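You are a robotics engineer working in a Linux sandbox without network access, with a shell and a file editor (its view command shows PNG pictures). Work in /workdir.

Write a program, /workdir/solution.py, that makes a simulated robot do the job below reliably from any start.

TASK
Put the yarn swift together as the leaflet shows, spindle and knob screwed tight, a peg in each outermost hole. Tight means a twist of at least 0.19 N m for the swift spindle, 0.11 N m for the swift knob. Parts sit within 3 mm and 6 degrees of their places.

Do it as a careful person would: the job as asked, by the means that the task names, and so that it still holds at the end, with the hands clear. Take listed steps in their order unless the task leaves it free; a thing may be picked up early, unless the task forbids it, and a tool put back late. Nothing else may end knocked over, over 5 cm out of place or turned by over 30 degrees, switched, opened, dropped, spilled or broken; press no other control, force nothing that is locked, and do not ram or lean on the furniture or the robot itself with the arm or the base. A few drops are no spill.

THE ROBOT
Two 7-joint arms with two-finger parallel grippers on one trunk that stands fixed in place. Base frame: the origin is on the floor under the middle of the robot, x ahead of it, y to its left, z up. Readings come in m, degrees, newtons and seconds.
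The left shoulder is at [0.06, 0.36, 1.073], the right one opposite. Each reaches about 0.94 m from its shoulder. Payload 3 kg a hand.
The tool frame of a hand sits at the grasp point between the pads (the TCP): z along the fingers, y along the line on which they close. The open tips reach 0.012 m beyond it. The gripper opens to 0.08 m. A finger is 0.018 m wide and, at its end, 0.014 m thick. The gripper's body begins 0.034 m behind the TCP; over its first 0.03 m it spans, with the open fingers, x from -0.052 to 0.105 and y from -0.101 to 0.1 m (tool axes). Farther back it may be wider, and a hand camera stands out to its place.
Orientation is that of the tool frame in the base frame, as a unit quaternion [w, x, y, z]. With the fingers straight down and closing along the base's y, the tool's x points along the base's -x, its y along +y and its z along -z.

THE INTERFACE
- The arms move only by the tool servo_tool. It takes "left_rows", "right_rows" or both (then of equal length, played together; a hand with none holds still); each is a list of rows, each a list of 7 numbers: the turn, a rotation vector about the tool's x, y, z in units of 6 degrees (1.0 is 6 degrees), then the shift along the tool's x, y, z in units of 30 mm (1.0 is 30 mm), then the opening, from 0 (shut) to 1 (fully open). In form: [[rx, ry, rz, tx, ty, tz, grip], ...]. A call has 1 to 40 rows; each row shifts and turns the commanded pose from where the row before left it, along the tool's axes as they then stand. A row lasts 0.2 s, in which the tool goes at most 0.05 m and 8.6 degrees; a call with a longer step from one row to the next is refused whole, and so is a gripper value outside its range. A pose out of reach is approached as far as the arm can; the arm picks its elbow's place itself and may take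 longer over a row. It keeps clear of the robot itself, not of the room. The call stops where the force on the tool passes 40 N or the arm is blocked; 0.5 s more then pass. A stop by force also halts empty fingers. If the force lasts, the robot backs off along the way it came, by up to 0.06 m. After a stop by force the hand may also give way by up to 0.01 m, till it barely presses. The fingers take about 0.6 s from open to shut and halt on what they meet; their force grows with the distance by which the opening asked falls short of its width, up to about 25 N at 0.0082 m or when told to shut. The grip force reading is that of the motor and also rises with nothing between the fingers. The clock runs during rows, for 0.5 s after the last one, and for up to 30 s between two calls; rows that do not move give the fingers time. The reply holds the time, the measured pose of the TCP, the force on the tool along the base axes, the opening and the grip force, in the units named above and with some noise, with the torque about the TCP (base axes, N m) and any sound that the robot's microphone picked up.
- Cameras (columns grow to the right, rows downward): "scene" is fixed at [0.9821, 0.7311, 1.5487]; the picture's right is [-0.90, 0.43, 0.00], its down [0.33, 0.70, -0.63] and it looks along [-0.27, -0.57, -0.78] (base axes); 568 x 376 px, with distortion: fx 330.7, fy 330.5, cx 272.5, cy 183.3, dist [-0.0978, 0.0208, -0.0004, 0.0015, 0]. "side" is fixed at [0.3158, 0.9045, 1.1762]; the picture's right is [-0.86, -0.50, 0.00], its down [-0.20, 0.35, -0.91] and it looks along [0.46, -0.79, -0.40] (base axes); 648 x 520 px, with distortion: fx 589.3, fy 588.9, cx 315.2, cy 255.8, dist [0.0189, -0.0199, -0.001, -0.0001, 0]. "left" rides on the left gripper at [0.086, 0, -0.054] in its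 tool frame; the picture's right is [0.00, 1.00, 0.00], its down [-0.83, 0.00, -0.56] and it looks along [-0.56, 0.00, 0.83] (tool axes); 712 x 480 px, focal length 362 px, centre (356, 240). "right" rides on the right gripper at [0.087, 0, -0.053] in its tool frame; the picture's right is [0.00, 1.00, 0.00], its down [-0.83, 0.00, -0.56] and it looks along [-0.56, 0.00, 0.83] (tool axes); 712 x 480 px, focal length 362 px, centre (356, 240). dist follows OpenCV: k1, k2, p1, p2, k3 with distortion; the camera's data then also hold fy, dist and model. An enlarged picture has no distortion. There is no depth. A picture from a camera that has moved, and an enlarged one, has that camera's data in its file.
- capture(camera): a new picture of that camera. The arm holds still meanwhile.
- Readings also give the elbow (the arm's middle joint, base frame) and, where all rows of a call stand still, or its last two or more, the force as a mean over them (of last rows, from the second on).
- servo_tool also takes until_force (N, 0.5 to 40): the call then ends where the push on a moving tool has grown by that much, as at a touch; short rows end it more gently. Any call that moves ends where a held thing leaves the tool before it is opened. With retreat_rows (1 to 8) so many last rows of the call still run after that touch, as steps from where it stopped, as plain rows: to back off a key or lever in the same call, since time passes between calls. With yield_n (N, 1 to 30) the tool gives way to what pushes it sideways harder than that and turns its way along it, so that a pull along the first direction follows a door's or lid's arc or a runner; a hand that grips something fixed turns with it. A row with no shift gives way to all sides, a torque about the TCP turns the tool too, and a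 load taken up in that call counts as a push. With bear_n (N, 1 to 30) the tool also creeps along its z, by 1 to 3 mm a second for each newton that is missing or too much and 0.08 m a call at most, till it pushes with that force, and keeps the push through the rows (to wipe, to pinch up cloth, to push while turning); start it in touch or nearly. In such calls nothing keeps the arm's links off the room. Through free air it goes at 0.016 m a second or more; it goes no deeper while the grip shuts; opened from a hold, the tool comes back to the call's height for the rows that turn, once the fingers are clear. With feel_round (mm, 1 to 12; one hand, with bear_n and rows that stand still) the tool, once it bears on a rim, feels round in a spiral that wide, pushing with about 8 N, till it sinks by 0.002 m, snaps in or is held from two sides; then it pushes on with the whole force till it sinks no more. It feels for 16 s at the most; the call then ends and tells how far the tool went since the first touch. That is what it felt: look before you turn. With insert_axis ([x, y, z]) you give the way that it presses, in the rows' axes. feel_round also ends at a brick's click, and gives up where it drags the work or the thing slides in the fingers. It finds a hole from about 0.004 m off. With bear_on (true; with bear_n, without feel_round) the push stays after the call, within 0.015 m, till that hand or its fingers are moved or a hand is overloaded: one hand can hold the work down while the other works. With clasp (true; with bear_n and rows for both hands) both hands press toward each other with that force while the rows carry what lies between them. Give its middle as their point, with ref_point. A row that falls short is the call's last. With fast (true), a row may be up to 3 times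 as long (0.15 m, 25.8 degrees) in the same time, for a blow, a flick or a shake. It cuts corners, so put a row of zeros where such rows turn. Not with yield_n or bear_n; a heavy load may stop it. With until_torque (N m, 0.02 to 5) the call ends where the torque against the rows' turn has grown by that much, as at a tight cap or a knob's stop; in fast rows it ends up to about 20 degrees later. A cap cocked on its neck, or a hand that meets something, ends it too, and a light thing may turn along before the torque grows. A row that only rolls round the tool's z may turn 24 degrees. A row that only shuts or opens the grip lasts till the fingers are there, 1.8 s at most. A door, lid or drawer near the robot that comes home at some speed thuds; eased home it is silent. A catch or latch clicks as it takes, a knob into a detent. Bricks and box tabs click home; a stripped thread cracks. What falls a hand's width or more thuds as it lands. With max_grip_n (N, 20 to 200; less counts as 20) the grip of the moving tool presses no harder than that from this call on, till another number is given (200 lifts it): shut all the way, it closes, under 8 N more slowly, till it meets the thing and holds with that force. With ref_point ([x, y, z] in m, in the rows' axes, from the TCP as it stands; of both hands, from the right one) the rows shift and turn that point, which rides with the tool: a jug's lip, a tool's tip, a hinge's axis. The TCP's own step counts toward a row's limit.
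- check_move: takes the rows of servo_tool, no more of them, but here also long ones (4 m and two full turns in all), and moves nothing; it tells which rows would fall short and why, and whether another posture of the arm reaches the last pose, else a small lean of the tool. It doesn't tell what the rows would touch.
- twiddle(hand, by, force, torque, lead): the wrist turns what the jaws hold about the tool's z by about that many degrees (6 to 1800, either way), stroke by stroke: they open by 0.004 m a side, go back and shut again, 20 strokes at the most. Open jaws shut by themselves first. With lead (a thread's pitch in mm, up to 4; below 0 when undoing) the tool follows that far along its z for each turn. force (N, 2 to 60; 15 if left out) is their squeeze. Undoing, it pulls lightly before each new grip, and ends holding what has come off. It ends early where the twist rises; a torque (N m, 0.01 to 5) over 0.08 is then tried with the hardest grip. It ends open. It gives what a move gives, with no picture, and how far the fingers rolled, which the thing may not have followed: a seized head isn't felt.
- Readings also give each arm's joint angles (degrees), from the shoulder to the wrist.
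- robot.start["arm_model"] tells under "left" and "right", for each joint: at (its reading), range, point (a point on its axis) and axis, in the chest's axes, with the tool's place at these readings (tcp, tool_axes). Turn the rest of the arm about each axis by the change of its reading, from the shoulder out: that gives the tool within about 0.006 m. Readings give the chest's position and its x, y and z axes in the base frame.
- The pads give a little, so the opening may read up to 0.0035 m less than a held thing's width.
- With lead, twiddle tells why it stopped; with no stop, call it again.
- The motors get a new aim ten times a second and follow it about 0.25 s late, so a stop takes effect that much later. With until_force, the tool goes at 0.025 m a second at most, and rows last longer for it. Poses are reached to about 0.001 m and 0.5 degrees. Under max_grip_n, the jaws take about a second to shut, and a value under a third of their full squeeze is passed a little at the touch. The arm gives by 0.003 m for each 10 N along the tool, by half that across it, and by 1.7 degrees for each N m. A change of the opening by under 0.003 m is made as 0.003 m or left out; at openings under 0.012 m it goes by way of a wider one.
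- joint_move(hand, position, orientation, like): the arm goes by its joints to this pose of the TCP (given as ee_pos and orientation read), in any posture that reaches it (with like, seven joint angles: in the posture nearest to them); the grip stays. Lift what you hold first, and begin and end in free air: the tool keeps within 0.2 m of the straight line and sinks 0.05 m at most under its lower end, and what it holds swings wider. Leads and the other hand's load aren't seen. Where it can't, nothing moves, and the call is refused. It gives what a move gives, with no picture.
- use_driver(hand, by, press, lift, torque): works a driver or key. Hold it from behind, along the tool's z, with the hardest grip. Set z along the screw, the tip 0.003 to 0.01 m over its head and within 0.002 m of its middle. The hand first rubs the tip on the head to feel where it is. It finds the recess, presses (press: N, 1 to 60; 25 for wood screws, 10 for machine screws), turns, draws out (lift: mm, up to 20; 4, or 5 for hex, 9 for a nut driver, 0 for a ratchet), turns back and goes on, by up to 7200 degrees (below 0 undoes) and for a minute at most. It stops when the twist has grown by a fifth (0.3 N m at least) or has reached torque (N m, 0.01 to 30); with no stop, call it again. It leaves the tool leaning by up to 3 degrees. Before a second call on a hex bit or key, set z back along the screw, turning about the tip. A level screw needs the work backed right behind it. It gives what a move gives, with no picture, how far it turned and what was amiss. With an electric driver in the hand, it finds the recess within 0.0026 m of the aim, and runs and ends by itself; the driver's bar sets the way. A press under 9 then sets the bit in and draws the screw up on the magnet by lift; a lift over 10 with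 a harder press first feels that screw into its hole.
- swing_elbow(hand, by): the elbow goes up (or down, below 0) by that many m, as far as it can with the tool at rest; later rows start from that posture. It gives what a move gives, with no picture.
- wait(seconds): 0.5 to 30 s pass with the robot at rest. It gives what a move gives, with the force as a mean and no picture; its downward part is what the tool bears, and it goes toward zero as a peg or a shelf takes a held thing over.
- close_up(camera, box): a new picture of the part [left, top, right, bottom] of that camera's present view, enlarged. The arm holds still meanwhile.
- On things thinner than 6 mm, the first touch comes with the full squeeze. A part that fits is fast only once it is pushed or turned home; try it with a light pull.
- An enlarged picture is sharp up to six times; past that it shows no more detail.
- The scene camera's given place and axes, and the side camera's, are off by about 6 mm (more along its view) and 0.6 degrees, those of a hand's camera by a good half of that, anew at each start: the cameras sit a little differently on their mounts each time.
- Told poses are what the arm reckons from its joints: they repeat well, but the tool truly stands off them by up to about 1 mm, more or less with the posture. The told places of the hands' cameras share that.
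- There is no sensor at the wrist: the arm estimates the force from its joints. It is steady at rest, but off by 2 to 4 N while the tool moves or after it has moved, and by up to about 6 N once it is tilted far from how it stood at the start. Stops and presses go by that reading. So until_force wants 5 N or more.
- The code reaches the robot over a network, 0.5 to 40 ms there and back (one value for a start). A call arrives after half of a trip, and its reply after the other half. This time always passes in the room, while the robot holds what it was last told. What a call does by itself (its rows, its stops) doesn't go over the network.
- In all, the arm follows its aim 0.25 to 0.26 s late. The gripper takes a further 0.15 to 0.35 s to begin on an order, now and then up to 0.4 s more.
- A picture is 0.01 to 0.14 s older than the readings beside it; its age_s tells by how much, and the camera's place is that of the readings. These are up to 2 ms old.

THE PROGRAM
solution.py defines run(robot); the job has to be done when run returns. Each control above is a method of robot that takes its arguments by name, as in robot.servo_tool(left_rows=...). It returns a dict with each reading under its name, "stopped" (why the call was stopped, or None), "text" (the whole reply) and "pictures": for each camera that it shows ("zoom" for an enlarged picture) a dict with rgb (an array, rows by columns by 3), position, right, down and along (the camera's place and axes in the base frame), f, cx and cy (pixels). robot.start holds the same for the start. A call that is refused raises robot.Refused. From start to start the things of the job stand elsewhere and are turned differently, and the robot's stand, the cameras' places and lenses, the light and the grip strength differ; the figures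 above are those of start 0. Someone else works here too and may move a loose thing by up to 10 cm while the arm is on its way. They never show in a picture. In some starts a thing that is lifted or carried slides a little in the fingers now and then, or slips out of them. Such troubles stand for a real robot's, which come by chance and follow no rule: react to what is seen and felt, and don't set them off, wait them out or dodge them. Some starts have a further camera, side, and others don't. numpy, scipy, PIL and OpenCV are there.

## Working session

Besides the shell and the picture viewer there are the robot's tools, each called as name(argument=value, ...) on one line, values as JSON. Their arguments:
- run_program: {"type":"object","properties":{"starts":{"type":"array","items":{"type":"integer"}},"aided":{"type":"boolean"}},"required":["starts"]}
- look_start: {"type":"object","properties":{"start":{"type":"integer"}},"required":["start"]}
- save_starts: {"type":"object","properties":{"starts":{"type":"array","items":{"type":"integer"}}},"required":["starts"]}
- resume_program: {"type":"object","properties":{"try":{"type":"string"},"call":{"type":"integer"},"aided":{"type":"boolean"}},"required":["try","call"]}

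Start 0 reads:
t: 0.0
left_ee_pos: [0.6175, 0.2843, 0.9997]
left_orientation: [0.0, 0.001, 1.0, 0.0]
left_wrist_force: [0.0, 0.0, 0.0]
left_moment: [0.0, 0.0, 0.0]
left_grip_width: 0.0801
left_finger_force: 0.1
left_joint angles: [5.7, 7.0, 2.0, 120.7, -0.3, 52.3, 7.9]
left_elbow: [0.1797, 0.3449, 1.3769]
right_ee_pos: [0.6179, -0.2672, 1.0072]
right_orientation: [0.001, 0.001, 1.0, 0.0]
right_wrist_force: [0.0, 0.0, 0.0]
right_moment: [0.0, 0.0, 0.0]
right_grip_width: 0.0801
right_finger_force: 0.1
right_joint angles: [5.4, 6.9, 4.2, 119.7, -0.7, 53.3, 10.0]
right_elbow: [0.179, -0.343, 1.3769]
chest position: [-0.0, -0.0001, 1.0728]
chest axes: [[1.0, -0.0004, 0.0], [0.0004, 1.0, 0.0], [0.0, 0.0, 1.0]]
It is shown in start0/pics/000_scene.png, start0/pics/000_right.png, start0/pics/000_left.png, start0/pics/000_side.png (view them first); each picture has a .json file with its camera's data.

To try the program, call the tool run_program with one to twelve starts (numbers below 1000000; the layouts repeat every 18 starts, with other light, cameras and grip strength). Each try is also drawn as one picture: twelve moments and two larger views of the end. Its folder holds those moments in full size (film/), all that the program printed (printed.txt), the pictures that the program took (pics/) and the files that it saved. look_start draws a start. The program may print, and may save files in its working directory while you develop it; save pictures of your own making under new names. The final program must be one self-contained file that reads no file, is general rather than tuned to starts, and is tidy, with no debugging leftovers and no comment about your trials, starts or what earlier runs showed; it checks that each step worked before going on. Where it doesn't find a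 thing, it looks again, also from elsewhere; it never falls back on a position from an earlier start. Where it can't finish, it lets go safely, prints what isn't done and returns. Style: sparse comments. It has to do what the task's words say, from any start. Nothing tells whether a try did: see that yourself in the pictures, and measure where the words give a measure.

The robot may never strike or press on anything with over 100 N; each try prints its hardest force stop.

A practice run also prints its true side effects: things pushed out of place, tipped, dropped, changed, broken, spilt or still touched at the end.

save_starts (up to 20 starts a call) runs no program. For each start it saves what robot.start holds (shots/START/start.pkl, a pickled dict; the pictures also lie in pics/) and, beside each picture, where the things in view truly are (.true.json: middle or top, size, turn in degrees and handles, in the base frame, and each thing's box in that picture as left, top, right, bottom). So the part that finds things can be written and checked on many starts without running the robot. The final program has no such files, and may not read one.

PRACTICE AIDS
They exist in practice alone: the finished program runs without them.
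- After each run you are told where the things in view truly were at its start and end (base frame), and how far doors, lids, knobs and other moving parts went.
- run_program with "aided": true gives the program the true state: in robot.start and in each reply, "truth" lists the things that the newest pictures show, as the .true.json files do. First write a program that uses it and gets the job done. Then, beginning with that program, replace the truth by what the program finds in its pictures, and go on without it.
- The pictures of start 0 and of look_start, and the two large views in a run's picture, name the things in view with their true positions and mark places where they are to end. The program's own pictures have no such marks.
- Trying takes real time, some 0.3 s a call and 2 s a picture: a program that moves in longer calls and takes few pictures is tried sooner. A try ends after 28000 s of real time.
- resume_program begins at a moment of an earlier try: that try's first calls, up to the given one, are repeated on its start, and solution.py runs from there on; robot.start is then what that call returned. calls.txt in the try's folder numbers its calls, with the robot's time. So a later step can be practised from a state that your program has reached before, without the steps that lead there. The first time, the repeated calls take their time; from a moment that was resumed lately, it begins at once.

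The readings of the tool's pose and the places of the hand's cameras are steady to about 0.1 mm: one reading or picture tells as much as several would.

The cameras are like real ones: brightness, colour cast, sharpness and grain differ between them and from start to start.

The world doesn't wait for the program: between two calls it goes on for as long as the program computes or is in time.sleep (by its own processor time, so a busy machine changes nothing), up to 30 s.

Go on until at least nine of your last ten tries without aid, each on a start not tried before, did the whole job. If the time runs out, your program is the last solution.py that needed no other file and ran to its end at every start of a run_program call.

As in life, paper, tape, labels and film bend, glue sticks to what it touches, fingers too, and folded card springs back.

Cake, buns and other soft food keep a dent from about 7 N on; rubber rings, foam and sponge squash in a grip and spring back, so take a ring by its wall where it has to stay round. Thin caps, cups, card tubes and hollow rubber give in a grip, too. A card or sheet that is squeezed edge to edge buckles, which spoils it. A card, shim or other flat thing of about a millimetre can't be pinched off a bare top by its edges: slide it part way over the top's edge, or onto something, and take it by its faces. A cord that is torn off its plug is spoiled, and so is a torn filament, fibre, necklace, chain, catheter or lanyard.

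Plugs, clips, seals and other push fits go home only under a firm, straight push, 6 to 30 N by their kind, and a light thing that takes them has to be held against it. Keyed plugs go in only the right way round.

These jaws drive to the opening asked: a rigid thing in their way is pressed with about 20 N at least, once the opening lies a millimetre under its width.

```bash
cd /workdir; ls -laR . | head -50; cat start0/pics/*.json; nproc; free -g; python3 --version; python3 -c "import numpy, scipy, cv2, PIL; print(numpy.__version__, scipy.__version__, cv2.__version__, PIL.__version__)"; pip list 2>/dev/null
```

```text
.:
total 16
drwxr-xr-x  4 agent agent 4096 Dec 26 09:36 .
drwxr-xr-x 22 root  root  4096 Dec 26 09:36 ..
drwxr-xr-x  2 agent agent 4096 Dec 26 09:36 pics
drwxr-xr-x  3 agent agent 4096 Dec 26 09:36 start0

./pics:
total 8
drwxr-xr-x 2 agent agent 4096 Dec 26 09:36 .
drwxr-xr-x 4 agent agent 4096 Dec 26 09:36 ..

./start0:
total 12
drwxr-xr-x 3 agent agent 4096 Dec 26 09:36 .
drwxr-xr-x 4 agent agent 4096 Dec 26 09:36 ..
drwxr-xr-x 2 agent agent 4096 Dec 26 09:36 pics

./start0/pics:
total 1872
drwxr-xr-x 2 agent agent   4096 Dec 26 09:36 .
drwxr-xr-x 3 agent agent   4096 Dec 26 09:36 ..
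-rw-r--r-- 1 agent agent    196 Jan  1  1970 000_left.json
-rw-r--r-- 1 agent agent 527241 Jan  1  1970 000_left.png
-rw-r--r-- 1 agent agent    198 Jan  1  1970 000_right.json
-rw-r--r-- 1 agent agent 500913 Jan  1  1970 000_right.png
-rw-r--r-- 1 agent agent    276 Jan  1  1970 000_scene.json
-rw-r--r-- 1 agent agent 356779 Jan  1  1970 000_scene.png
-rw-r--r-- 1 agent agent    277 Jan  1  1970 000_side.json
-rw-r--r-- 1 agent agent 498024 Jan  1  1970 000_side.png
{"position": [0.5314, 0.2847, 1.0534], "right": [0.0011, 1.0, -0.001], "down": [0.8276, -0.0004, 0.5613], "along": [0.5613, -0.0015, -0.8276], "f": 362.3, "cx": 356.0, "cy": 240.0, "age_s": 0.045}{"position": [0.5313, -0.2665, 1.0598], "right": [0.0024, 1.0, -0.0014], "down": [0.8263, -0.0012, 0.5632], "along": [0.5632, -0.0025, -0.8263], "f": 362.3, "cx": 356.0, "cy": 240.0, "age_s": 0.041}{"position": [0.9821, 0.7311, 1.5487], "right": [-0.9043, 0.4268, 0.0], "down": [0.331, 0.7012, -0.6315], "along": [-0.2696, -0.5711, -0.7754], "f": 330.7, "cx": 272.5, "cy": 183.3, "fy": 330.5, "dist": [-0.0978, 0.0208, -0.0004, 0.0015, 0], "model": "radial", "age_s": 0.082}{"position": [0.3158, 0.9045, 1.1762], "right": [-0.8646, -0.5024, 0.0], "down": [-0.2028, 0.349, -0.9149], "along": [0.4596, -0.7911, -0.4037], "f": 589.3, "cx": 315.2, "cy": 255.8, "fy": 588.9, "dist": [0.0189, -0.0199, -0.001, -0.0001, 0], "model": "radial", "age_s": 0.078}2
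               total        used        free      shared  buff/cache   available
Mem:               3           0           3           0           0           3
Swap:              0           0           0
Python 3.13.15
2.3.5 1.16.1 4.12.0 12.3.0
```

View /workdir/start0/pics/000_scene.png

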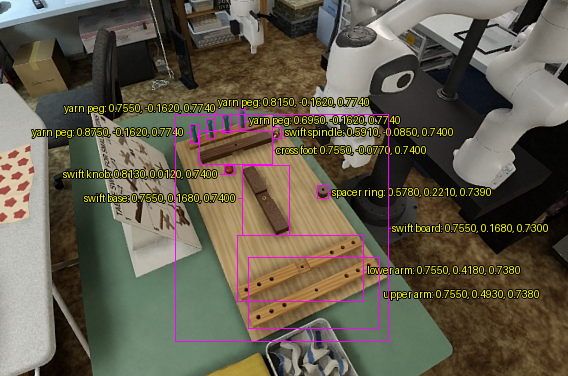

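View /workdir/start0/pics/000_right.png

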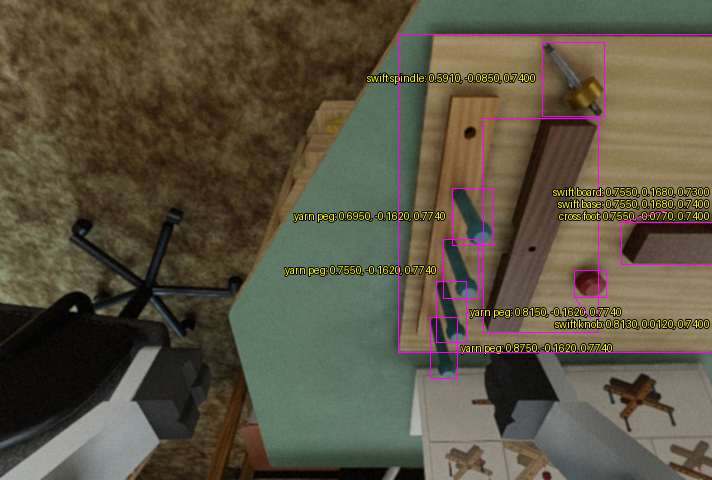

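View /workdir/start0/pics/000_left.png

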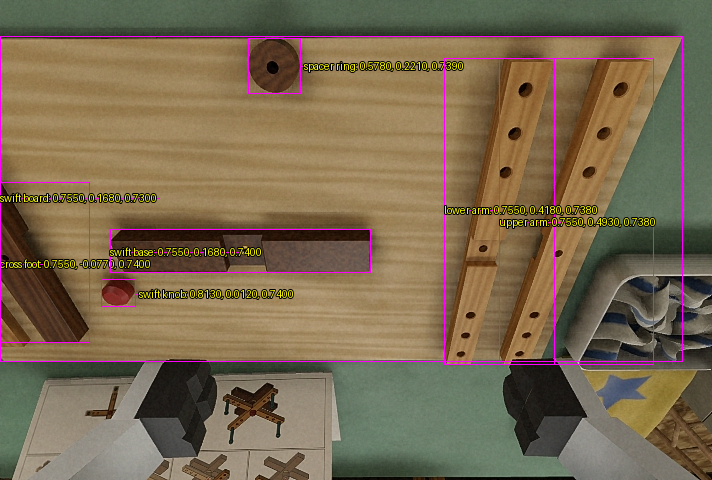

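View /workdir/start0/pics/000_side.png

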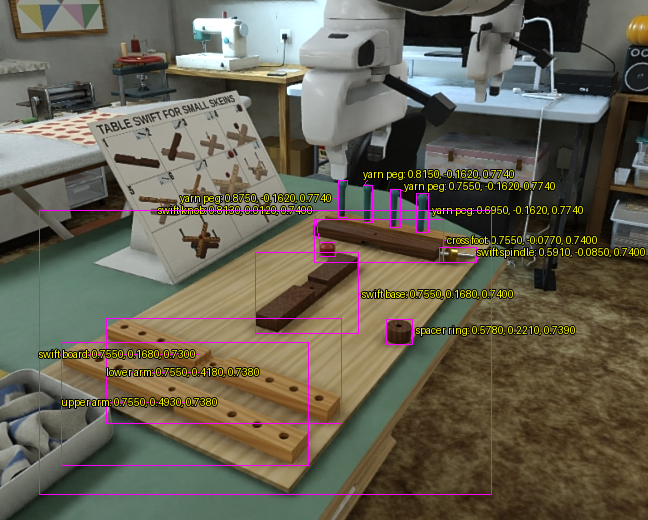

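save_starts(starts=[0,1,2,3,4,5,6,7,8,9,10,11,12,13,14,15,16,17])

```text
shots/0: start.pkl, pics/000_scene.true.json, pics/000_right.true.json, pics/000_left.true.json, pics/000_side.true.json
shots/1: start.pkl, pics/000_scene.true.json, pics/000_right.true.json, pics/000_left.true.json, pics/000_side.true.json
shots/2: start.pkl, pics/000_scene.true.json, pics/000_right.true.json, pics/000_left.true.json, pics/000_side.true.json
shots/3: start.pkl, pics/000_scene.true.json, pics/000_right.true.json, pics/000_left.true.json, pics/000_side.true.json
shots/4: start.pkl, pics/000_scene.true.json, pics/000_right.true.json, pics/000_left.true.json, pics/000_side.true.json
shots/5: start.pkl, pics/000_scene.true.json, pics/000_right.true.json, pics/000_left.true.json, pics/000_side.true.json
shots/6: start.pkl, pics/000_scene.true.json, pics/000_right.true.json, pics/000_left.true.json, pics/000_side.true.json
shots/7: start.pkl, pics/000_scene.true.json, pics/000_right.true.json, pics/000_left.true.json, pics/000_side.true.json
shots/8: start.pkl, pics/000_scene.true.json, pics/000_right.true.json, pics/000_left.true.json, pics/000_side.true.json
shots/9: start.pkl, pics/000_scene.true.json, pics/000_right.true.json, pics/000_left.true.json, pics/000_side.true.json
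shots/10: start.pkl, pics/000_scene.true.json, pics/000_right.true.json, pics/000_left.true.json, pics/000_side.true.json
shots/11: start.pkl, pics/000_scene.true.json, pics/000_right.true.json, pics/000_left.true.json, pics/000_side.true.json
shots/12: start.pkl, pics/000_scene.true.json, pics/000_right.true.json, pics/000_left.true.json, pics/000_side.true.json
shots/13: start.pkl, pics/000_scene.true.json, pics/000_right.true.json, pics/000_left.true.json, pics/000_side.true.json
shots/14: start.pkl, pics/000_scene.true.json, pics/000_right.true.json, pics/000_left.true.json, pics/000_side.true.json
shots/15: start.pkl, pics/000_scene.true.json, pics/000_right.true.json, pics/000_left.true.json, pics/000_side.true.json
shots/16: start.pkl, pics/000_scene.true.json, pics/000_right.true.json, pics/000_left.true.json, pics/000_side.true.json
shots/17: start.pkl, pics/000_scene.true.json, pics/000_right.true.json, pics/000_left.true.json, pics/000_side.true.json
```

```bash
cd /workdir; ls shots/0 shots/0/pics; cat shots/0/pics/000_scene.true.json; echo; python3 -c "
import pickle
s=pickle.load(open('shots/0/start.pkl','rb'))
for k,v in s.items():
    if k=='pictures':
        for c,p in v.items(): print(c,{a:(b if a!='rgb' else b.shape) for a,b in p.items()})
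    else: print(k,':',v)
"
```

```text
shots/0:
pics
start.pkl

shots/0/pics:
000_left.json
000_left.png
000_left.true.json
000_right.json
000_right.png
000_right.true.json
000_scene.json
000_scene.png
000_scene.true.json
000_side.json
000_side.png
000_side.true.json
{"time_s": 0.0, "things": [{"name": "cross foot", "centre": [0.755, -0.077, 0.74], "size": [0.26, 0.04, 0.022], "yaw": 0.0, "tilt": 0, "foot_top_z": [0.729, 0.751], "box": [199, 131, 272, 164]}, {"name": "spacer ring", "centre": [0.578, 0.221, 0.739], "size": [0.036, 0.036, 0.02], "yaw": 174.0, "tilt": 0, "foot_top_z": [0.729, 0.749], "box": [317, 185, 328, 198]}, {"name": "lower arm", "centre": [0.755, 0.418, 0.738], "size": [0.36, 0.032, 0.018], "yaw": 0.0, "tilt": 0, "foot_top_z": [0.729, 0.747], "box": [237, 235, 363, 301]}, {"name": "upper arm", "centre": [0.755, 0.493, 0.738], "size": [0.36, 0.032, 0.018], "yaw": 0.0, "tilt": 0, "foot_top_z": [0.729, 0.747], "box": [248, 257, 379, 328]}, {"name": "yarn peg", "centre": [0.695, -0.162, 0.774], "size": [0.02, 0.02, 0.09], "yaw": -90.0, "tilt": 0, "foot_top_z": [0.729, 0.819], "box": [239, 109, 245, 128]}, {"name": "yarn peg", "centre": [0.755, -0.162, 0.774], "size": [0.02, 0.02, 0.09], "yaw": -90.0, "tilt": 0, "foot_top_z": [0.729, 0.819], "box": [222, 114, 230, 133]}, {"name": "yarn peg", "centre": [0.815, -0.162, 0.774], "size": [0.02, 0.02, 0.09], "yaw": -90.0, "tilt": 0, "foot_top_z": [0.729, 0.819], "box": [206, 119, 214, 138]}, {"name": "yarn peg", "centre": [0.875, -0.162, 0.774], "size": [0.02, 0.02, 0.09], "yaw": -90.0, "tilt": 0, "foot_top_z": [0.729, 0.819], "box": [190, 124, 198, 143]}, {"name": "swift spindle", "centre": [0.591, -0.085, 0.74], "size": [0.026, 0.026, 0.077], "yaw": -132.0, "tilt": 102, "foot_top_z": [0.719, 0.761], "box": [272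, 127, 281, 138]}, {"name": "swift knob", "centre": [0.813, 0.012, 0.74], "size": [0.03, 0.03, 0.022], "yaw": -22.0, "tilt": 0, "foot_top_z": [0.729, 0.751], "box": [224, 165, 234, 174]}, {"name": "swift base", "centre": [0.755, 0.168, 0.74], "size": [0.26, 0.04, 0.022], "yaw": -90.0, "tilt": 0, "foot_top_z": [0.729, 0.751], "box": [242, 165, 289, 235]}, {"name": "swift board", "centre": [0.755, 0.168, 0.73], "size": [0.74, 0.39, 0.021], "yaw": -90.0, "tilt": 0, "foot_top_z": [0.72, 0.741], "box": [175, 114, 388, 341]}]}
stopped : None
text : t: 0.0
left_ee_pos: [0.6175, 0.2843, 0.9997]
left_orientation: [0.0, 0.001, 1.0, 0.0]
left_wrist_force: [0.0, 0.0, 0.0]
left_moment: [0.0, 0.0, 0.0]
left_grip_width: 0.0801
left_finger_force: 0.1
left_joint angles: [5.7, 7.0, 2.0, 120.7, -0.3, 52.3, 7.9]
left_elbow: [0.1797, 0.3449, 1.3769]
right_ee_pos: [0.6179, -0.2672, 1.0072]
right_orientation: [0.001, 0.001, 1.0, 0.0]
right_wrist_force: [0.0, 0.0, 0.0]
right_moment: [0.0, 0.0, 0.0]
right_grip_width: 0.0801
right_finger_force: 0.1
right_joint angles: [5.4, 6.9, 4.2, 119.7, -0.7, 53.3, 10.0]
right_elbow: [0.179, -0.343, 1.3769]
chest position: [-0.0, -0.0001, 1.0728]
chest axes: [[1.0, -0.0004, 0.0], [0.0004, 1.0, 0.0], [0.0, 0.0, 1.0]]
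t : 0.0
left_ee_pos : [0.6175, 0.2843, 0.9997]
left_orientation : [0.0, 0.001, 1.0, 0.0]
left_wrist_force : [0.0, 0.0, 0.0]
left_moment : [0.0, 0.0, 0.0]
left_grip_width : 0.0801
left_finger_force : 0.1
left_joint angles : [5.7, 7.0, 2.0, 120.7, -0.3, 52.3, 7.9]
left_elbow : [0.1797, 0.3449, 1.3769]
right_ee_pos : [0.6179, -0.2672, 1.0072]
right_orientation : [0.001, 0.001, 1.0, 0.0]
right_wrist_force : [0.0, 0.0, 0.0]
right_moment : [0.0, 0.0, 0.0]
right_grip_width : 0.0801
right_finger_force : 0.1
right_joint angles : [5.4, 6.9, 4.2, 119.7, -0.7, 53.3, 10.0]
right_elbow : [0.179, -0.343, 1.3769]
chest position : [-0.0, -0.0001, 1.0728]
chest axes : [[1.0, -0.0004, 0.0], [0.0004, 1.0, 0.0], [0.0, 0.0, 1.0]]
scene {'position': array([0.9821, 0.7311, 1.5487]), 'right': array([-0.9043,  0.4268,  0.    ]), 'down': array([ 0.331 ,  0.7012, -0.6315]), 'along': array([-0.2696, -0.5711, -0.7754]), 'f': 330.7, 'cx': 272.5, 'cy': 183.3, 'fy': 330.5, 'dist': array([-0.0978,  0.0208, -0.0004,  0.0015,  0.    ]), 'model': 'radial', 'age_s': 0.082, 'rgb': (376, 568, 3)}
right {'position': array([ 0.5313, -0.2665,  1.0598]), 'right': array([ 0.0024,  1.    , -0.0014]), 'down': array([ 0.8263, -0.0012,  0.5632]), 'along': array([ 0.5632, -0.0025, -0.8263]), 'f': 362.3, 'cx': 356.0, 'cy': 240.0, 'age_s': 0.041, 'rgb': (480, 712, 3)}
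left {'position': array([0.5314, 0.2847, 1.0534]), 'right': array([ 0.0011,  1.    , -0.001 ]), 'down': array([ 8.276e-01, -4.000e-04,  5.613e-01]), 'along': array([ 0.5613, -0.0015, -0.8276]), 'f': 362.3, 'cx': 356.0, 'cy': 240.0, 'age_s': 0.045, 'rgb': (480, 712, 3)}
side {'position': array([0.3158, 0.9045, 1.1762]), 'right': array([-0.8646, -0.5024,  0.    ]), 'down': array([-0.2028,  0.349 , -0.9149]), 'along': array([ 0.4596, -0.7911, -0.4037]), 'f': 589.3, 'cx': 315.2, 'cy': 255.8, 'fy': 588.9, 'dist': array([ 0.0189, -0.0199, -0.001 , -0.0001,  0.    ]), 'model': 'radial', 'age_s': 0.078, 'rgb': (520, 648, 3)}
arm_model : {'left': {'at': [5.71, 7.02, 2.03, 120.7, -0.29, 52.31, 7.86], 'range': [[-164.0, 164.0], [-99.0, 99.0], [-164.0, 164.0], [6.0, 174.0], [-164.0, 164.0], [-33.0, 179.0], [-209.0, 119.0]], 'point': [[0.06, 0.36, 0.0], [0.06, 0.36, 0.0], [0.0984, 0.3562, 0.3136], [0.1796, 0.3451, 0.3035], [0.5305, 0.2968, 0.1339], [0.5305, 0.2968, 0.1339], [0.6176, 0.2847, 0.0268]], 'axis': [[0.0, 0.0, -1.0], [0.0995, 0.995, 0.0], [-0.1217, 0.0122, -0.9925], [0.1344, 0.9909, -0.0043], [-0.7834, 0.1089, 0.6118], [0.1374, 0.9905, -0.0004], [0.0006, 0.0003, 1.0]], 'slides': [False, False, False, False, False, False, False], 'tcp': [0.6175, 0.2846, -0.0732], 'tool_axes': [[-1.0, 0.0006, 0.0006], [0.0006, 1.0, -0.0003], [-0.0006, -0.0003, -1.0]]}, 'right': {'at': [5.36, 6.93, 4.2, 119.68, -0.7, 53.32, 10.04], 'range': [[-164.0, 164.0], [-99.0, 99.0], [-164.0, 164.0], [6.0, 174.0], [-164.0, 164.0], [-33.0, 179.0], [-209.0, 119.0]], 'point': [[0.06, -0.36, 0.0], [0.06, -0.36, 0.0], [0.0979, -0.3564, 0.3137], [0.1787, -0.3428, 0.3038], [0.531, -0.2822, 0.1411], [0.531, -0.2822, 0.1411], [0.6179, -0.2671, 0.0343]], 'axis': [[0.0, 0.0, 1.0], [-0.0934, 0.9956, 0.0], [0.1201, 0.0113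, 0.9927], [-0.1655, 0.9862, 0.0088], [0.791, 0.1381, -0.5961], [-0.1727, 0.985, -0.001], [0.0018, -0.0007, -1.0]], 'slides': [False, False, False, False, False, False, False], 'tcp': [0.6181, -0.2672, -0.0657], 'tool_axes': [[-1.0, 0.0017, -0.0018], [0.0017, 1.0, -0.0007], [0.0018, -0.0007, -1.0]]}}
```

```bash
cd /workdir; mkdir -p dev view; python3 -c "
import cv2, numpy as np
for g in range(2):
    ims=[cv2.imread(f'shots/{i}/pics/000_scene.png') for i in range(g*9,g*9+9)]
    print([i.shape for i in ims])
    ims=[cv2.resize(i,(568,376)) for i in ims]
    cv2.imwrite(f'view/scenes{g}.png',np.vstack([np.hstack(ims[r*3:r*3+3]) for r in range(3)]))
"
```

```text
[(376, 568, 3), (376, 568, 3), (376, 568, 3), (376, 568, 3), (376, 568, 3), (376, 568, 3), (376, 568, 3), (376, 568, 3), (376, 568, 3)]
[(376, 568, 3), (376, 568, 3), (376, 568, 3), (376, 568, 3), (376, 568, 3), (376, 568, 3), (376, 568, 3), (376, 568, 3), (376, 568, 3)]
```

View /workdir/view/scenes0.png

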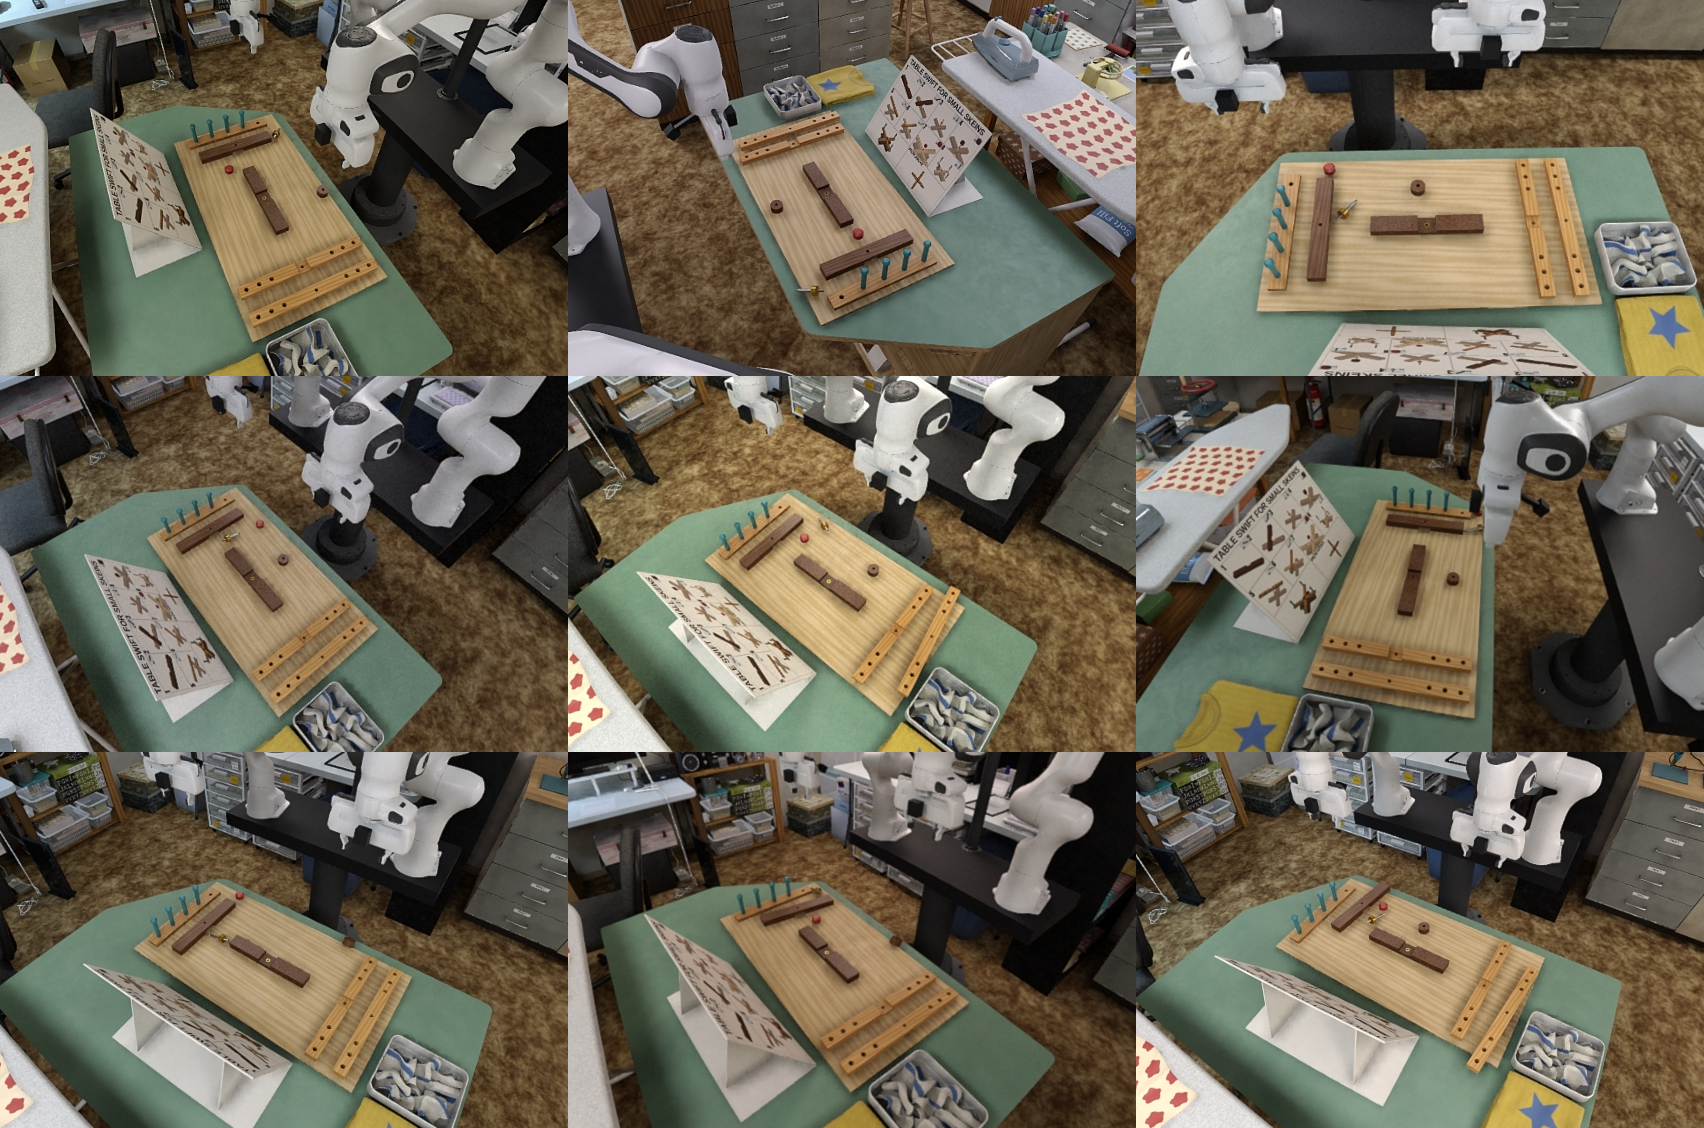

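View /workdir/view/scenes1.png

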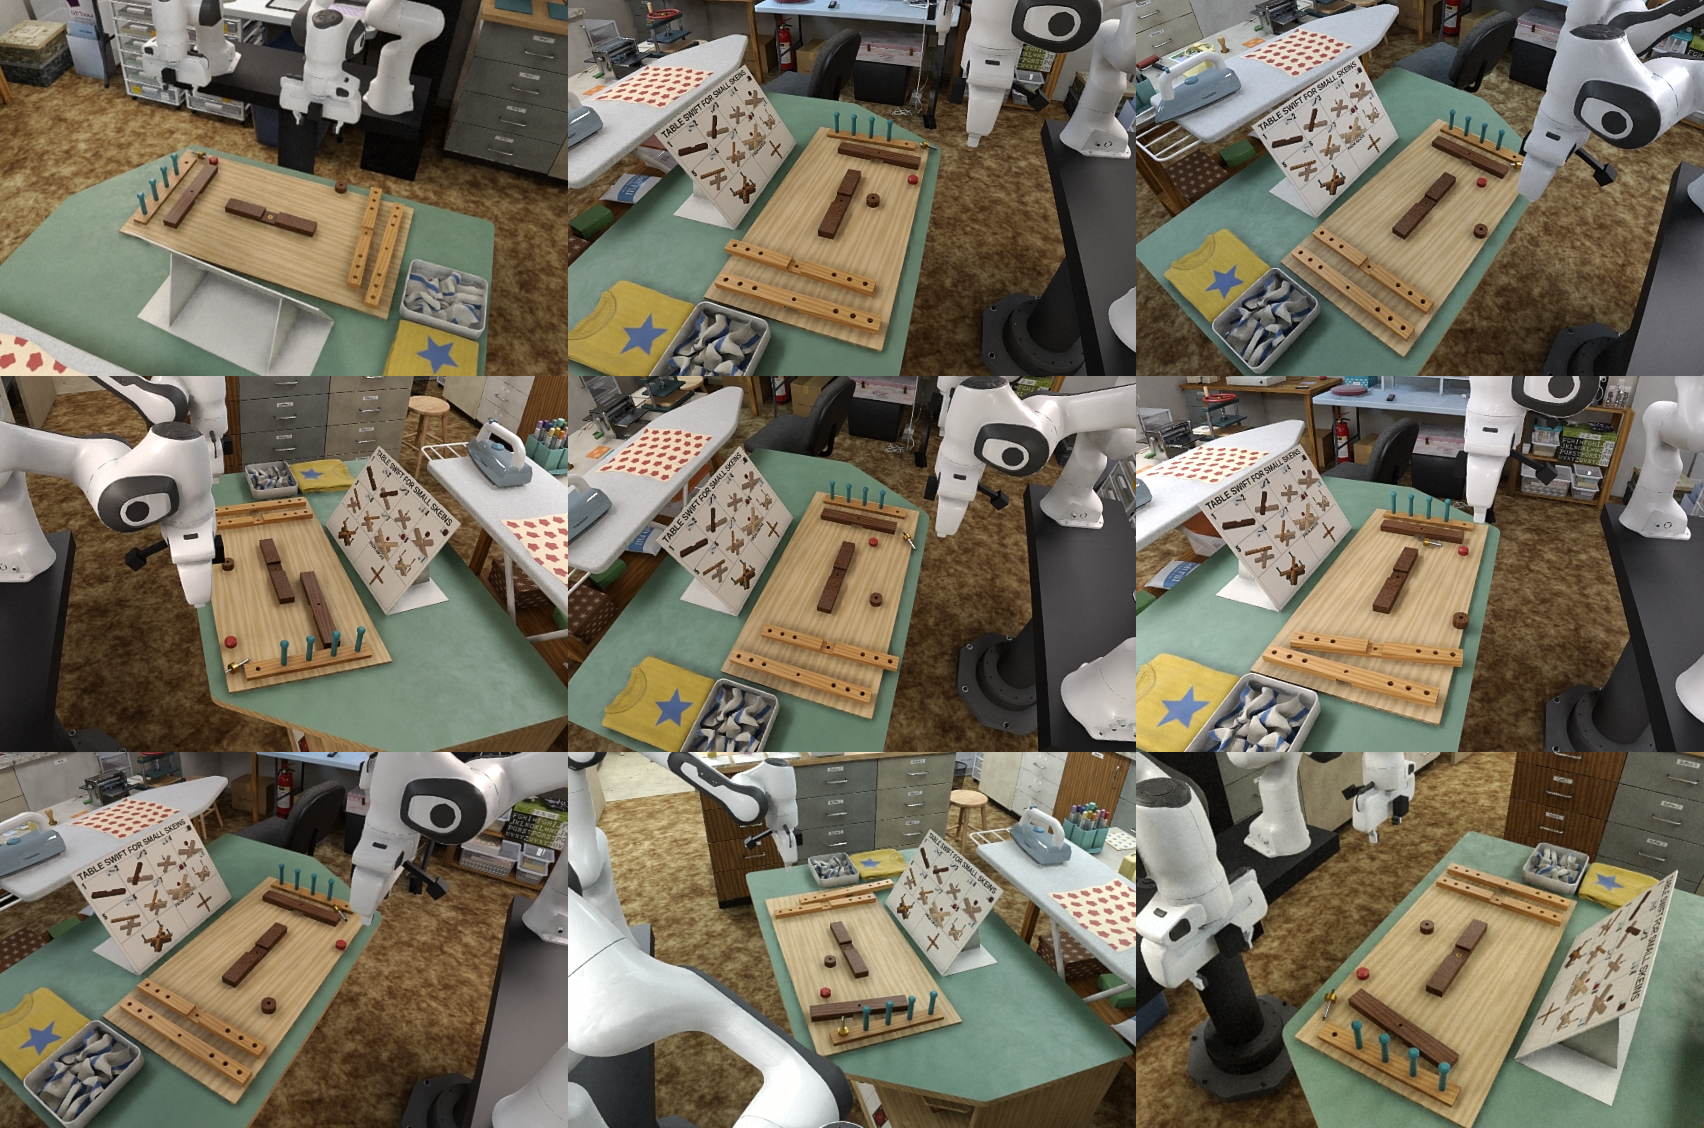

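```bash
cd /workdir; python3 -c "
import json,glob,pickle
for i in range(18):
    s=pickle.load(open(f'shots/{i}/start.pkl','rb'))
    th={}
    for f in glob.glob(f'shots/{i}/pics/*.true.json'):
        for t in json.load(open(f))['things']:
            th[(t['name'],tuple(t['centre']))]=t
    print('---',i,s['left_ee_pos'],s['right_ee_pos'],s['chest position'],list(s['pictures']))
    print('; '.join(f\"{k[0].replace('swift ','').replace('yarn ','')} {t['centre']} {t['yaw']:.0f}\"+(f\" t{t['tilt']}\" if t['tilt'] else '') for k,t in sorted(th.items())))
    if i==0: S={k[0]:t['size'] for k,t in th.items()}
    for k,t in th.items():
        if S.get(k[0])!=t['size']: print('  size',k[0],t['size'])
"
```

```text
--- 0 [0.6175, 0.2843, 0.9997] [0.6179, -0.2672, 1.0072] [-0.0, -0.0001, 1.0728] ['scene', 'right', 'left', 'side']
cross foot [0.755, -0.077, 0.74] 0; lower arm [0.755, 0.418, 0.738] 0; spacer ring [0.578, 0.221, 0.739] 174; base [0.755, 0.168, 0.74] -90; board [0.755, 0.168, 0.73] -90; knob [0.813, 0.012, 0.74] -22; spindle [0.591, -0.085, 0.74] -132 t102; upper arm [0.755, 0.493, 0.738] 0; peg [0.695, -0.162, 0.774] -90; peg [0.755, -0.162, 0.774] -90; peg [0.815, -0.162, 0.774] -90; peg [0.875, -0.162, 0.774] -90
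--- 1 [0.4814, 0.1847, 1.0323] [0.3716, -0.6413, 1.0385] [0.0002, 0.0, 1.073] ['scene', 'right', 'left', 'side']
cross foot [0.755, -0.077, 0.74] 0; lower arm [0.755, 0.418, 0.738] 0; spacer ring [0.604, 0.185, 0.739] -61; base [0.755, 0.168, 0.74] -90; board [0.755, 0.168, 0.73] -90; knob [0.765, -0.007, 0.74] 109; spindle [0.573, -0.109, 0.739] 168 t108; upper arm [0.773, 0.485, 0.738] -180; peg [0.695, -0.162, 0.774] -90; peg [0.755, -0.162, 0.774] -90; peg [0.815, -0.162, 0.774] -90; peg [0.875, -0.162, 0.774] -90
--- 2 [0.575, 0.2747, 1.0709] [0.6129, -0.211, 0.9924] [-0.0, 0.0, 1.073] ['scene', 'right', 'left', 'side']
cross foot [0.755, -0.077, 0.74] 0; lower arm [0.755, 0.418, 0.738] 0; spacer ring [0.652, 0.151, 0.739] -95; base [0.755, 0.168, 0.74] -90; board [0.755, 0.168, 0.73] -90; knob [0.591, -0.07, 0.74] -34; spindle [0.711, -0.019, 0.74] -177 t102; upper arm [0.755, 0.493, 0.738] 0; peg [0.695, -0.162, 0.774] -90; peg [0.755, -0.162, 0.774] -90; peg [0.815, -0.162, 0.774] -90; peg [0.875, -0.162, 0.774] -90
--- 3 [0.5402, 0.2407, 0.9995] [0.5332, -0.2259, 1.018] [0.0, -0.0, 1.0729] ['scene', 'right', 'left', 'side']
cross foot [0.755, -0.077, 0.74] 0; lower arm [0.755, 0.418, 0.738] 0; spacer ring [0.633, 0.176, 0.739] -6; base [0.755, 0.168, 0.74] -90; board [0.755, 0.168, 0.73] -90; knob [0.603, 0.01, 0.74] -84; spindle [0.716, -0.009, 0.74] -145 t102; upper arm [0.755, 0.493, 0.738] 0; peg [0.695, -0.162, 0.774] -90; peg [0.755, -0.162, 0.774] -90; peg [0.815, -0.162, 0.774] -90; peg [0.875, -0.162, 0.774] -90
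--- 4 [0.5584, 0.206, 1.0004] [0.5765, -0.266, 1.0033] [-0.0, -0.0002, 1.073] ['scene', 'right', 'left', 'side']
cross foot [0.755, -0.077, 0.74] 0; lower arm [0.755, 0.418, 0.738] 0; spacer ring [0.635, 0.249, 0.739] -123; base [0.755, 0.168, 0.74] -90; board [0.755, 0.168, 0.73] -90; knob [0.68, -0.002, 0.74] 139; spindle [0.594, 0.005, 0.74] -151 t102; upper arm [0.71, 0.506, 0.738] 7; peg [0.695, -0.162, 0.774] -90; peg [0.755, -0.162, 0.774] -90; peg [0.815, -0.162, 0.774] -90; peg [0.875, -0.162, 0.774] -90
--- 5 [0.5789, 0.2258, 1.0016] [0.5711, -0.2874, 1.0623] [-0.0001, -0.0002, 1.0731] ['scene', 'right', 'left', 'side']
cross foot [0.755, -0.077, 0.74] 0; lower arm [0.755, 0.418, 0.738] 0; spacer ring [0.641, 0.153, 0.739] -96; base [0.755, 0.168, 0.74] -90; board [0.755, 0.168, 0.73] -90; knob [0.579, -0.176, 0.74] 66; spindle [0.586, -0.084, 0.74] 16 t102; upper arm [0.755, 0.493, 0.738] 0; peg [0.695, -0.162, 0.774] -90; peg [0.755, -0.162, 0.774] -90; peg [0.815, -0.162, 0.774] -90; peg [0.875, -0.162, 0.774] -90
--- 6 [0.5486, 0.3086, 1.0555] [0.6303, -0.2403, 1.0757] [0.0, 0.0, 1.0729] ['scene', 'right', 'left', 'side']
cross foot [0.755, -0.077, 0.74] 0; lower arm [0.755, 0.418, 0.738] 0; spacer ring [0.555, 0.329, 0.738] 63 t30; base [0.755, 0.168, 0.74] -90; board [0.755, 0.168, 0.73] -90; knob [0.581, -0.075, 0.74] -103; spindle [0.771, -0.008, 0.74] -120 t102; upper arm [0.755, 0.493, 0.738] 0; peg [0.695, -0.162, 0.774] -90; peg [0.755, -0.162, 0.774] -90; peg [0.815, -0.162, 0.774] -90; peg [0.875, -0.162, 0.774] -90
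--- 7 [0.4813, 0.2324, 1.0729] [0.5558, -0.2587, 1.0627] [-0.0001, -0.0001, 1.0729] ['scene', 'right', 'left', 'side']
cross foot [0.713, -0.068, 0.74] 172; lower arm [0.755, 0.418, 0.738] 0; spacer ring [0.555, 0.253, 0.738] -99 t30; base [0.755, 0.168, 0.74] -90; knob [0.692, 0.016, 0.74] 59; spindle [0.595, -0.137, 0.74] -121 t102; upper arm [0.755, 0.493, 0.738] 0; peg [0.695, -0.162, 0.774] -90; peg [0.755, -0.162, 0.774] -90; peg [0.815, -0.162, 0.774] -90; peg [0.875, -0.162, 0.774] -90
--- 8 [0.5248, 0.2771, 0.9759] [0.6389, -0.1964, 1.0153] [-0.0001, -0.0001, 1.073] ['scene', 'right', 'left', 'side']
cross foot [0.669, -0.066, 0.74] -5; lower arm [0.755, 0.418, 0.738] 0; spacer ring [0.652, 0.166, 0.739] 125; base [0.755, 0.168, 0.74] -90; board [0.755, 0.168, 0.73] -90; knob [0.635, -0.002, 0.74] -90; spindle [0.695, 0.008, 0.74] -157 t102; upper arm [0.809, 0.504, 0.738] 175; peg [0.695, -0.162, 0.774] -90; peg [0.755, -0.162, 0.774] -90; peg [0.815, -0.162, 0.774] -90; peg [0.875, -0.162, 0.774] -90
--- 9 [0.6366, 0.2509, 0.9987] [0.5983, -0.1778, 0.984] [-0.0, 0.0001, 1.073] ['scene', 'right', 'left', 'side']
cross foot [0.755, -0.077, 0.74] 0; lower arm [0.714, 0.43, 0.738] -177; spacer ring [0.563, 0.318, 0.739] 97; base [0.755, 0.168, 0.74] -90; board [0.755, 0.168, 0.73] -90; knob [0.595, -0.087, 0.74] -2; spindle [0.583, -0.146, 0.74] -177 t102; upper arm [0.755, 0.493, 0.738] 0; peg [0.695, -0.162, 0.774] -90; peg [0.755, -0.162, 0.774] -90; peg [0.815, -0.162, 0.774] -90; peg [0.875, -0.162, 0.774] -90
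--- 10 [0.4754, 0.2445, 1.0611] [0.5766, -0.2805, 1.0634] [-0.0001, 0.0, 1.073] ['scene', 'right', 'left', 'side']
cross foot [0.708, -0.07, 0.74] -3; lower arm [0.786, 0.406, 0.738] 178; spacer ring [0.675, 0.141, 0.739] -137; base [0.755, 0.168, 0.74] -90; board [0.755, 0.168, 0.73] -90; knob [0.586, 0.021, 0.74] -73; spindle [0.565, -0.173, 0.737] -176 t113; upper arm [0.755, 0.493, 0.738] 0; peg [0.695, -0.162, 0.774] -90; peg [0.755, -0.162, 0.774] -90; peg [0.815, -0.162, 0.774] -90; peg [0.875, -0.162, 0.774] -90
--- 11 [0.4809, 0.2093, 1.0406] [0.5712, -0.192, 0.9994] [-0.0001, -0.0001, 1.073] ['scene', 'right', 'left', 'side']
cross foot [0.755, -0.077, 0.74] 0; lower arm [0.755, 0.418, 0.738] 0; spacer ring [0.585, 0.162, 0.739] 104; base [0.755, 0.168, 0.74] -90; board [0.755, 0.168, 0.73] -90; knob [0.667, 0.002, 0.74] 136; spindle [0.602, -0.139, 0.74] -134 t102; upper arm [0.755, 0.493, 0.738] 0; peg [0.695, -0.162, 0.774] -90; peg [0.755, -0.162, 0.774] -90; peg [0.815, -0.162, 0.774] -90; peg [0.875, -0.162, 0.774] -90
--- 12 [0.6099, 0.2729, 1.0203] [0.5216, -0.1939, 1.0628] [0.0001, 0.0, 1.0731] ['scene', 'right', 'left', 'side']
cross foot [0.828, -0.003, 0.74] 88; lower arm [0.755, 0.418, 0.738] 0; spacer ring [0.626, 0.22, 0.739] -93; base [0.755, 0.168, 0.74] -90; board [0.755, 0.168, 0.73] -90; knob [0.587, -0.069, 0.74] -89; spindle [0.591, -0.143, 0.74] 31 t102; upper arm [0.755, 0.493, 0.738] 0; peg [0.695, -0.162, 0.774] -90; peg [0.755, -0.162, 0.774] -90; peg [0.815, -0.162, 0.774] -90; peg [0.875, -0.162, 0.774] -90
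--- 13 [0.5086, 0.1905, 1.063] [0.5447, -0.2304, 1.0543] [-0.0002, -0.0, 1.0731] ['scene', 'right', 'left', 'side']
cross foot [0.755, -0.077, 0.74] 0; lower arm [0.709, 0.399, 0.738] -179; spacer ring [0.625, 0.221, 0.739] 105; base [0.755, 0.168, 0.74] -90; board [0.755, 0.168, 0.73] -90; knob [0.683, 0.006, 0.74] 171; spindle [0.572, -0.035, 0.739] 165 t108; upper arm [0.755, 0.493, 0.738] 0; peg [0.695, -0.162, 0.774] -90; peg [0.755, -0.162, 0.774] -90; peg [0.815, -0.162, 0.774] -90; peg [0.875, -0.162, 0.774] -90
--- 14 [0.5543, 0.3078, 1.0502] [0.5252, -0.147, 1.0232] [-0.0, 0.0, 1.0729] ['scene', 'right', 'left', 'side']
cross foot [0.755, -0.077, 0.74] 0; lower arm [0.725, 0.414, 0.738] 9; spacer ring [0.57, 0.279, 0.739] -18; base [0.755, 0.168, 0.74] -90; board [0.755, 0.168, 0.73] -90; knob [0.613, -0.007, 0.74] 14; spindle [0.713, -0.022, 0.74] -131 t102; upper arm [0.755, 0.493, 0.738] 0; peg [0.695, -0.162, 0.774] -90; peg [0.755, -0.162, 0.774] -90; peg [0.815, -0.162, 0.774] -90; peg [0.875, -0.162, 0.774] -90
--- 15 [0.4585, 0.2579, 1.0349] [0.6474, -0.258, 1.0565] [-0.0001, -0.0, 1.0729] ['scene', 'right', 'left', 'side']
cross foot [0.755, -0.027, 0.74] 0; lower arm [0.755, 0.468, 0.738] 0; spacer ring [0.63, 0.357, 0.739] 149; base [0.755, 0.218, 0.74] -90; board [0.755, 0.218, 0.73] -90; knob [0.574, 0.069, 0.74] -164; spindle [0.637, -0.07, 0.74] -175 t102; upper arm [0.746, 0.535, 0.738] 0; peg [0.695, -0.112, 0.774] -90; peg [0.755, -0.112, 0.774] -90; peg [0.815, -0.112, 0.774] -90; peg [0.875, -0.112, 0.774] -90
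--- 16 [0.6033, 0.3012, 1.0021] [0.4571, -0.7276, 0.9707] [0.0001, 0.0, 1.0729] ['scene', 'right', 'left', 'side']
cross foot [0.704, -0.086, 0.74] -8; lower arm [0.755, 0.418, 0.738] 0; spacer ring [0.685, 0.124, 0.739] 82; base [0.755, 0.168, 0.74] -90; board [0.755, 0.168, 0.73] -90; knob [0.635, -0.002, 0.74] -90; spindle [0.635, -0.162, 0.767] -90; upper arm [0.855, 0.481, 0.738] 5; peg [0.695, -0.162, 0.774] -90; peg [0.755, -0.162, 0.774] -90; peg [0.815, -0.162, 0.774] -90; peg [0.875, -0.162, 0.774] -90
--- 17 [0.524, 0.2254, 0.9864] [0.5315, -0.2709, 0.9917] [-0.0002, -0.0, 1.073] ['scene', 'right', 'left', 'side']
cross foot [0.742, -0.083, 0.74] -10; lower arm [0.755, 0.418, 0.738] 0; spacer ring [0.642, 0.22, 0.739] -62; base [0.755, 0.168, 0.74] -90; board [0.755, 0.168, 0.73] -90; knob [0.591, 0.005, 0.74] -107; spindle [0.578, -0.106, 0.74] -108 t102; upper arm [0.755, 0.493, 0.738] 0; peg [0.695, -0.162, 0.774] -90; peg [0.755, -0.162, 0.774] -90; peg [0.815, -0.162, 0.774] -90; peg [0.875, -0.162, 0.774] -90
```

```bash
cd /workdir; cat > solution.py <<'EOF'
import numpy as np
from scipy.spatial.transform import Rotation as Rot

def run(robot):
    r = robot.close_up(camera="side", box=[80, 80, 300, 290])
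    print(r["text"]); print({k:(v if k!='rgb' else v.shape) for k,v in r["pictures"]["zoom"].items()})
    # look at leaflet with left hand camera
    R = Rot.from_euler('y', -20, degrees=True) * Rot.from_quat([0,1,0,0])
    q = R.as_quat(); q=[q[3],q[0],q[1],q[2]]
    r = robot.joint_move(hand="left", position=[0.76, 0.15, 1.02], orientation=q)
    print(r["text"])
    r = robot.capture(camera="left")
    print(r["text"])
    for box in ([150,60,560,340],[160,60,360,200],[350,60,560,200],[160,180,360,330],[350,180,560,330]):
        r = robot.close_up(camera="left", box=box)
        print({k:(v if k!='rgb' else v.shape) for k,v in r["pictures"]["zoom"].items()})
EOF
```

```text
(no output)
```

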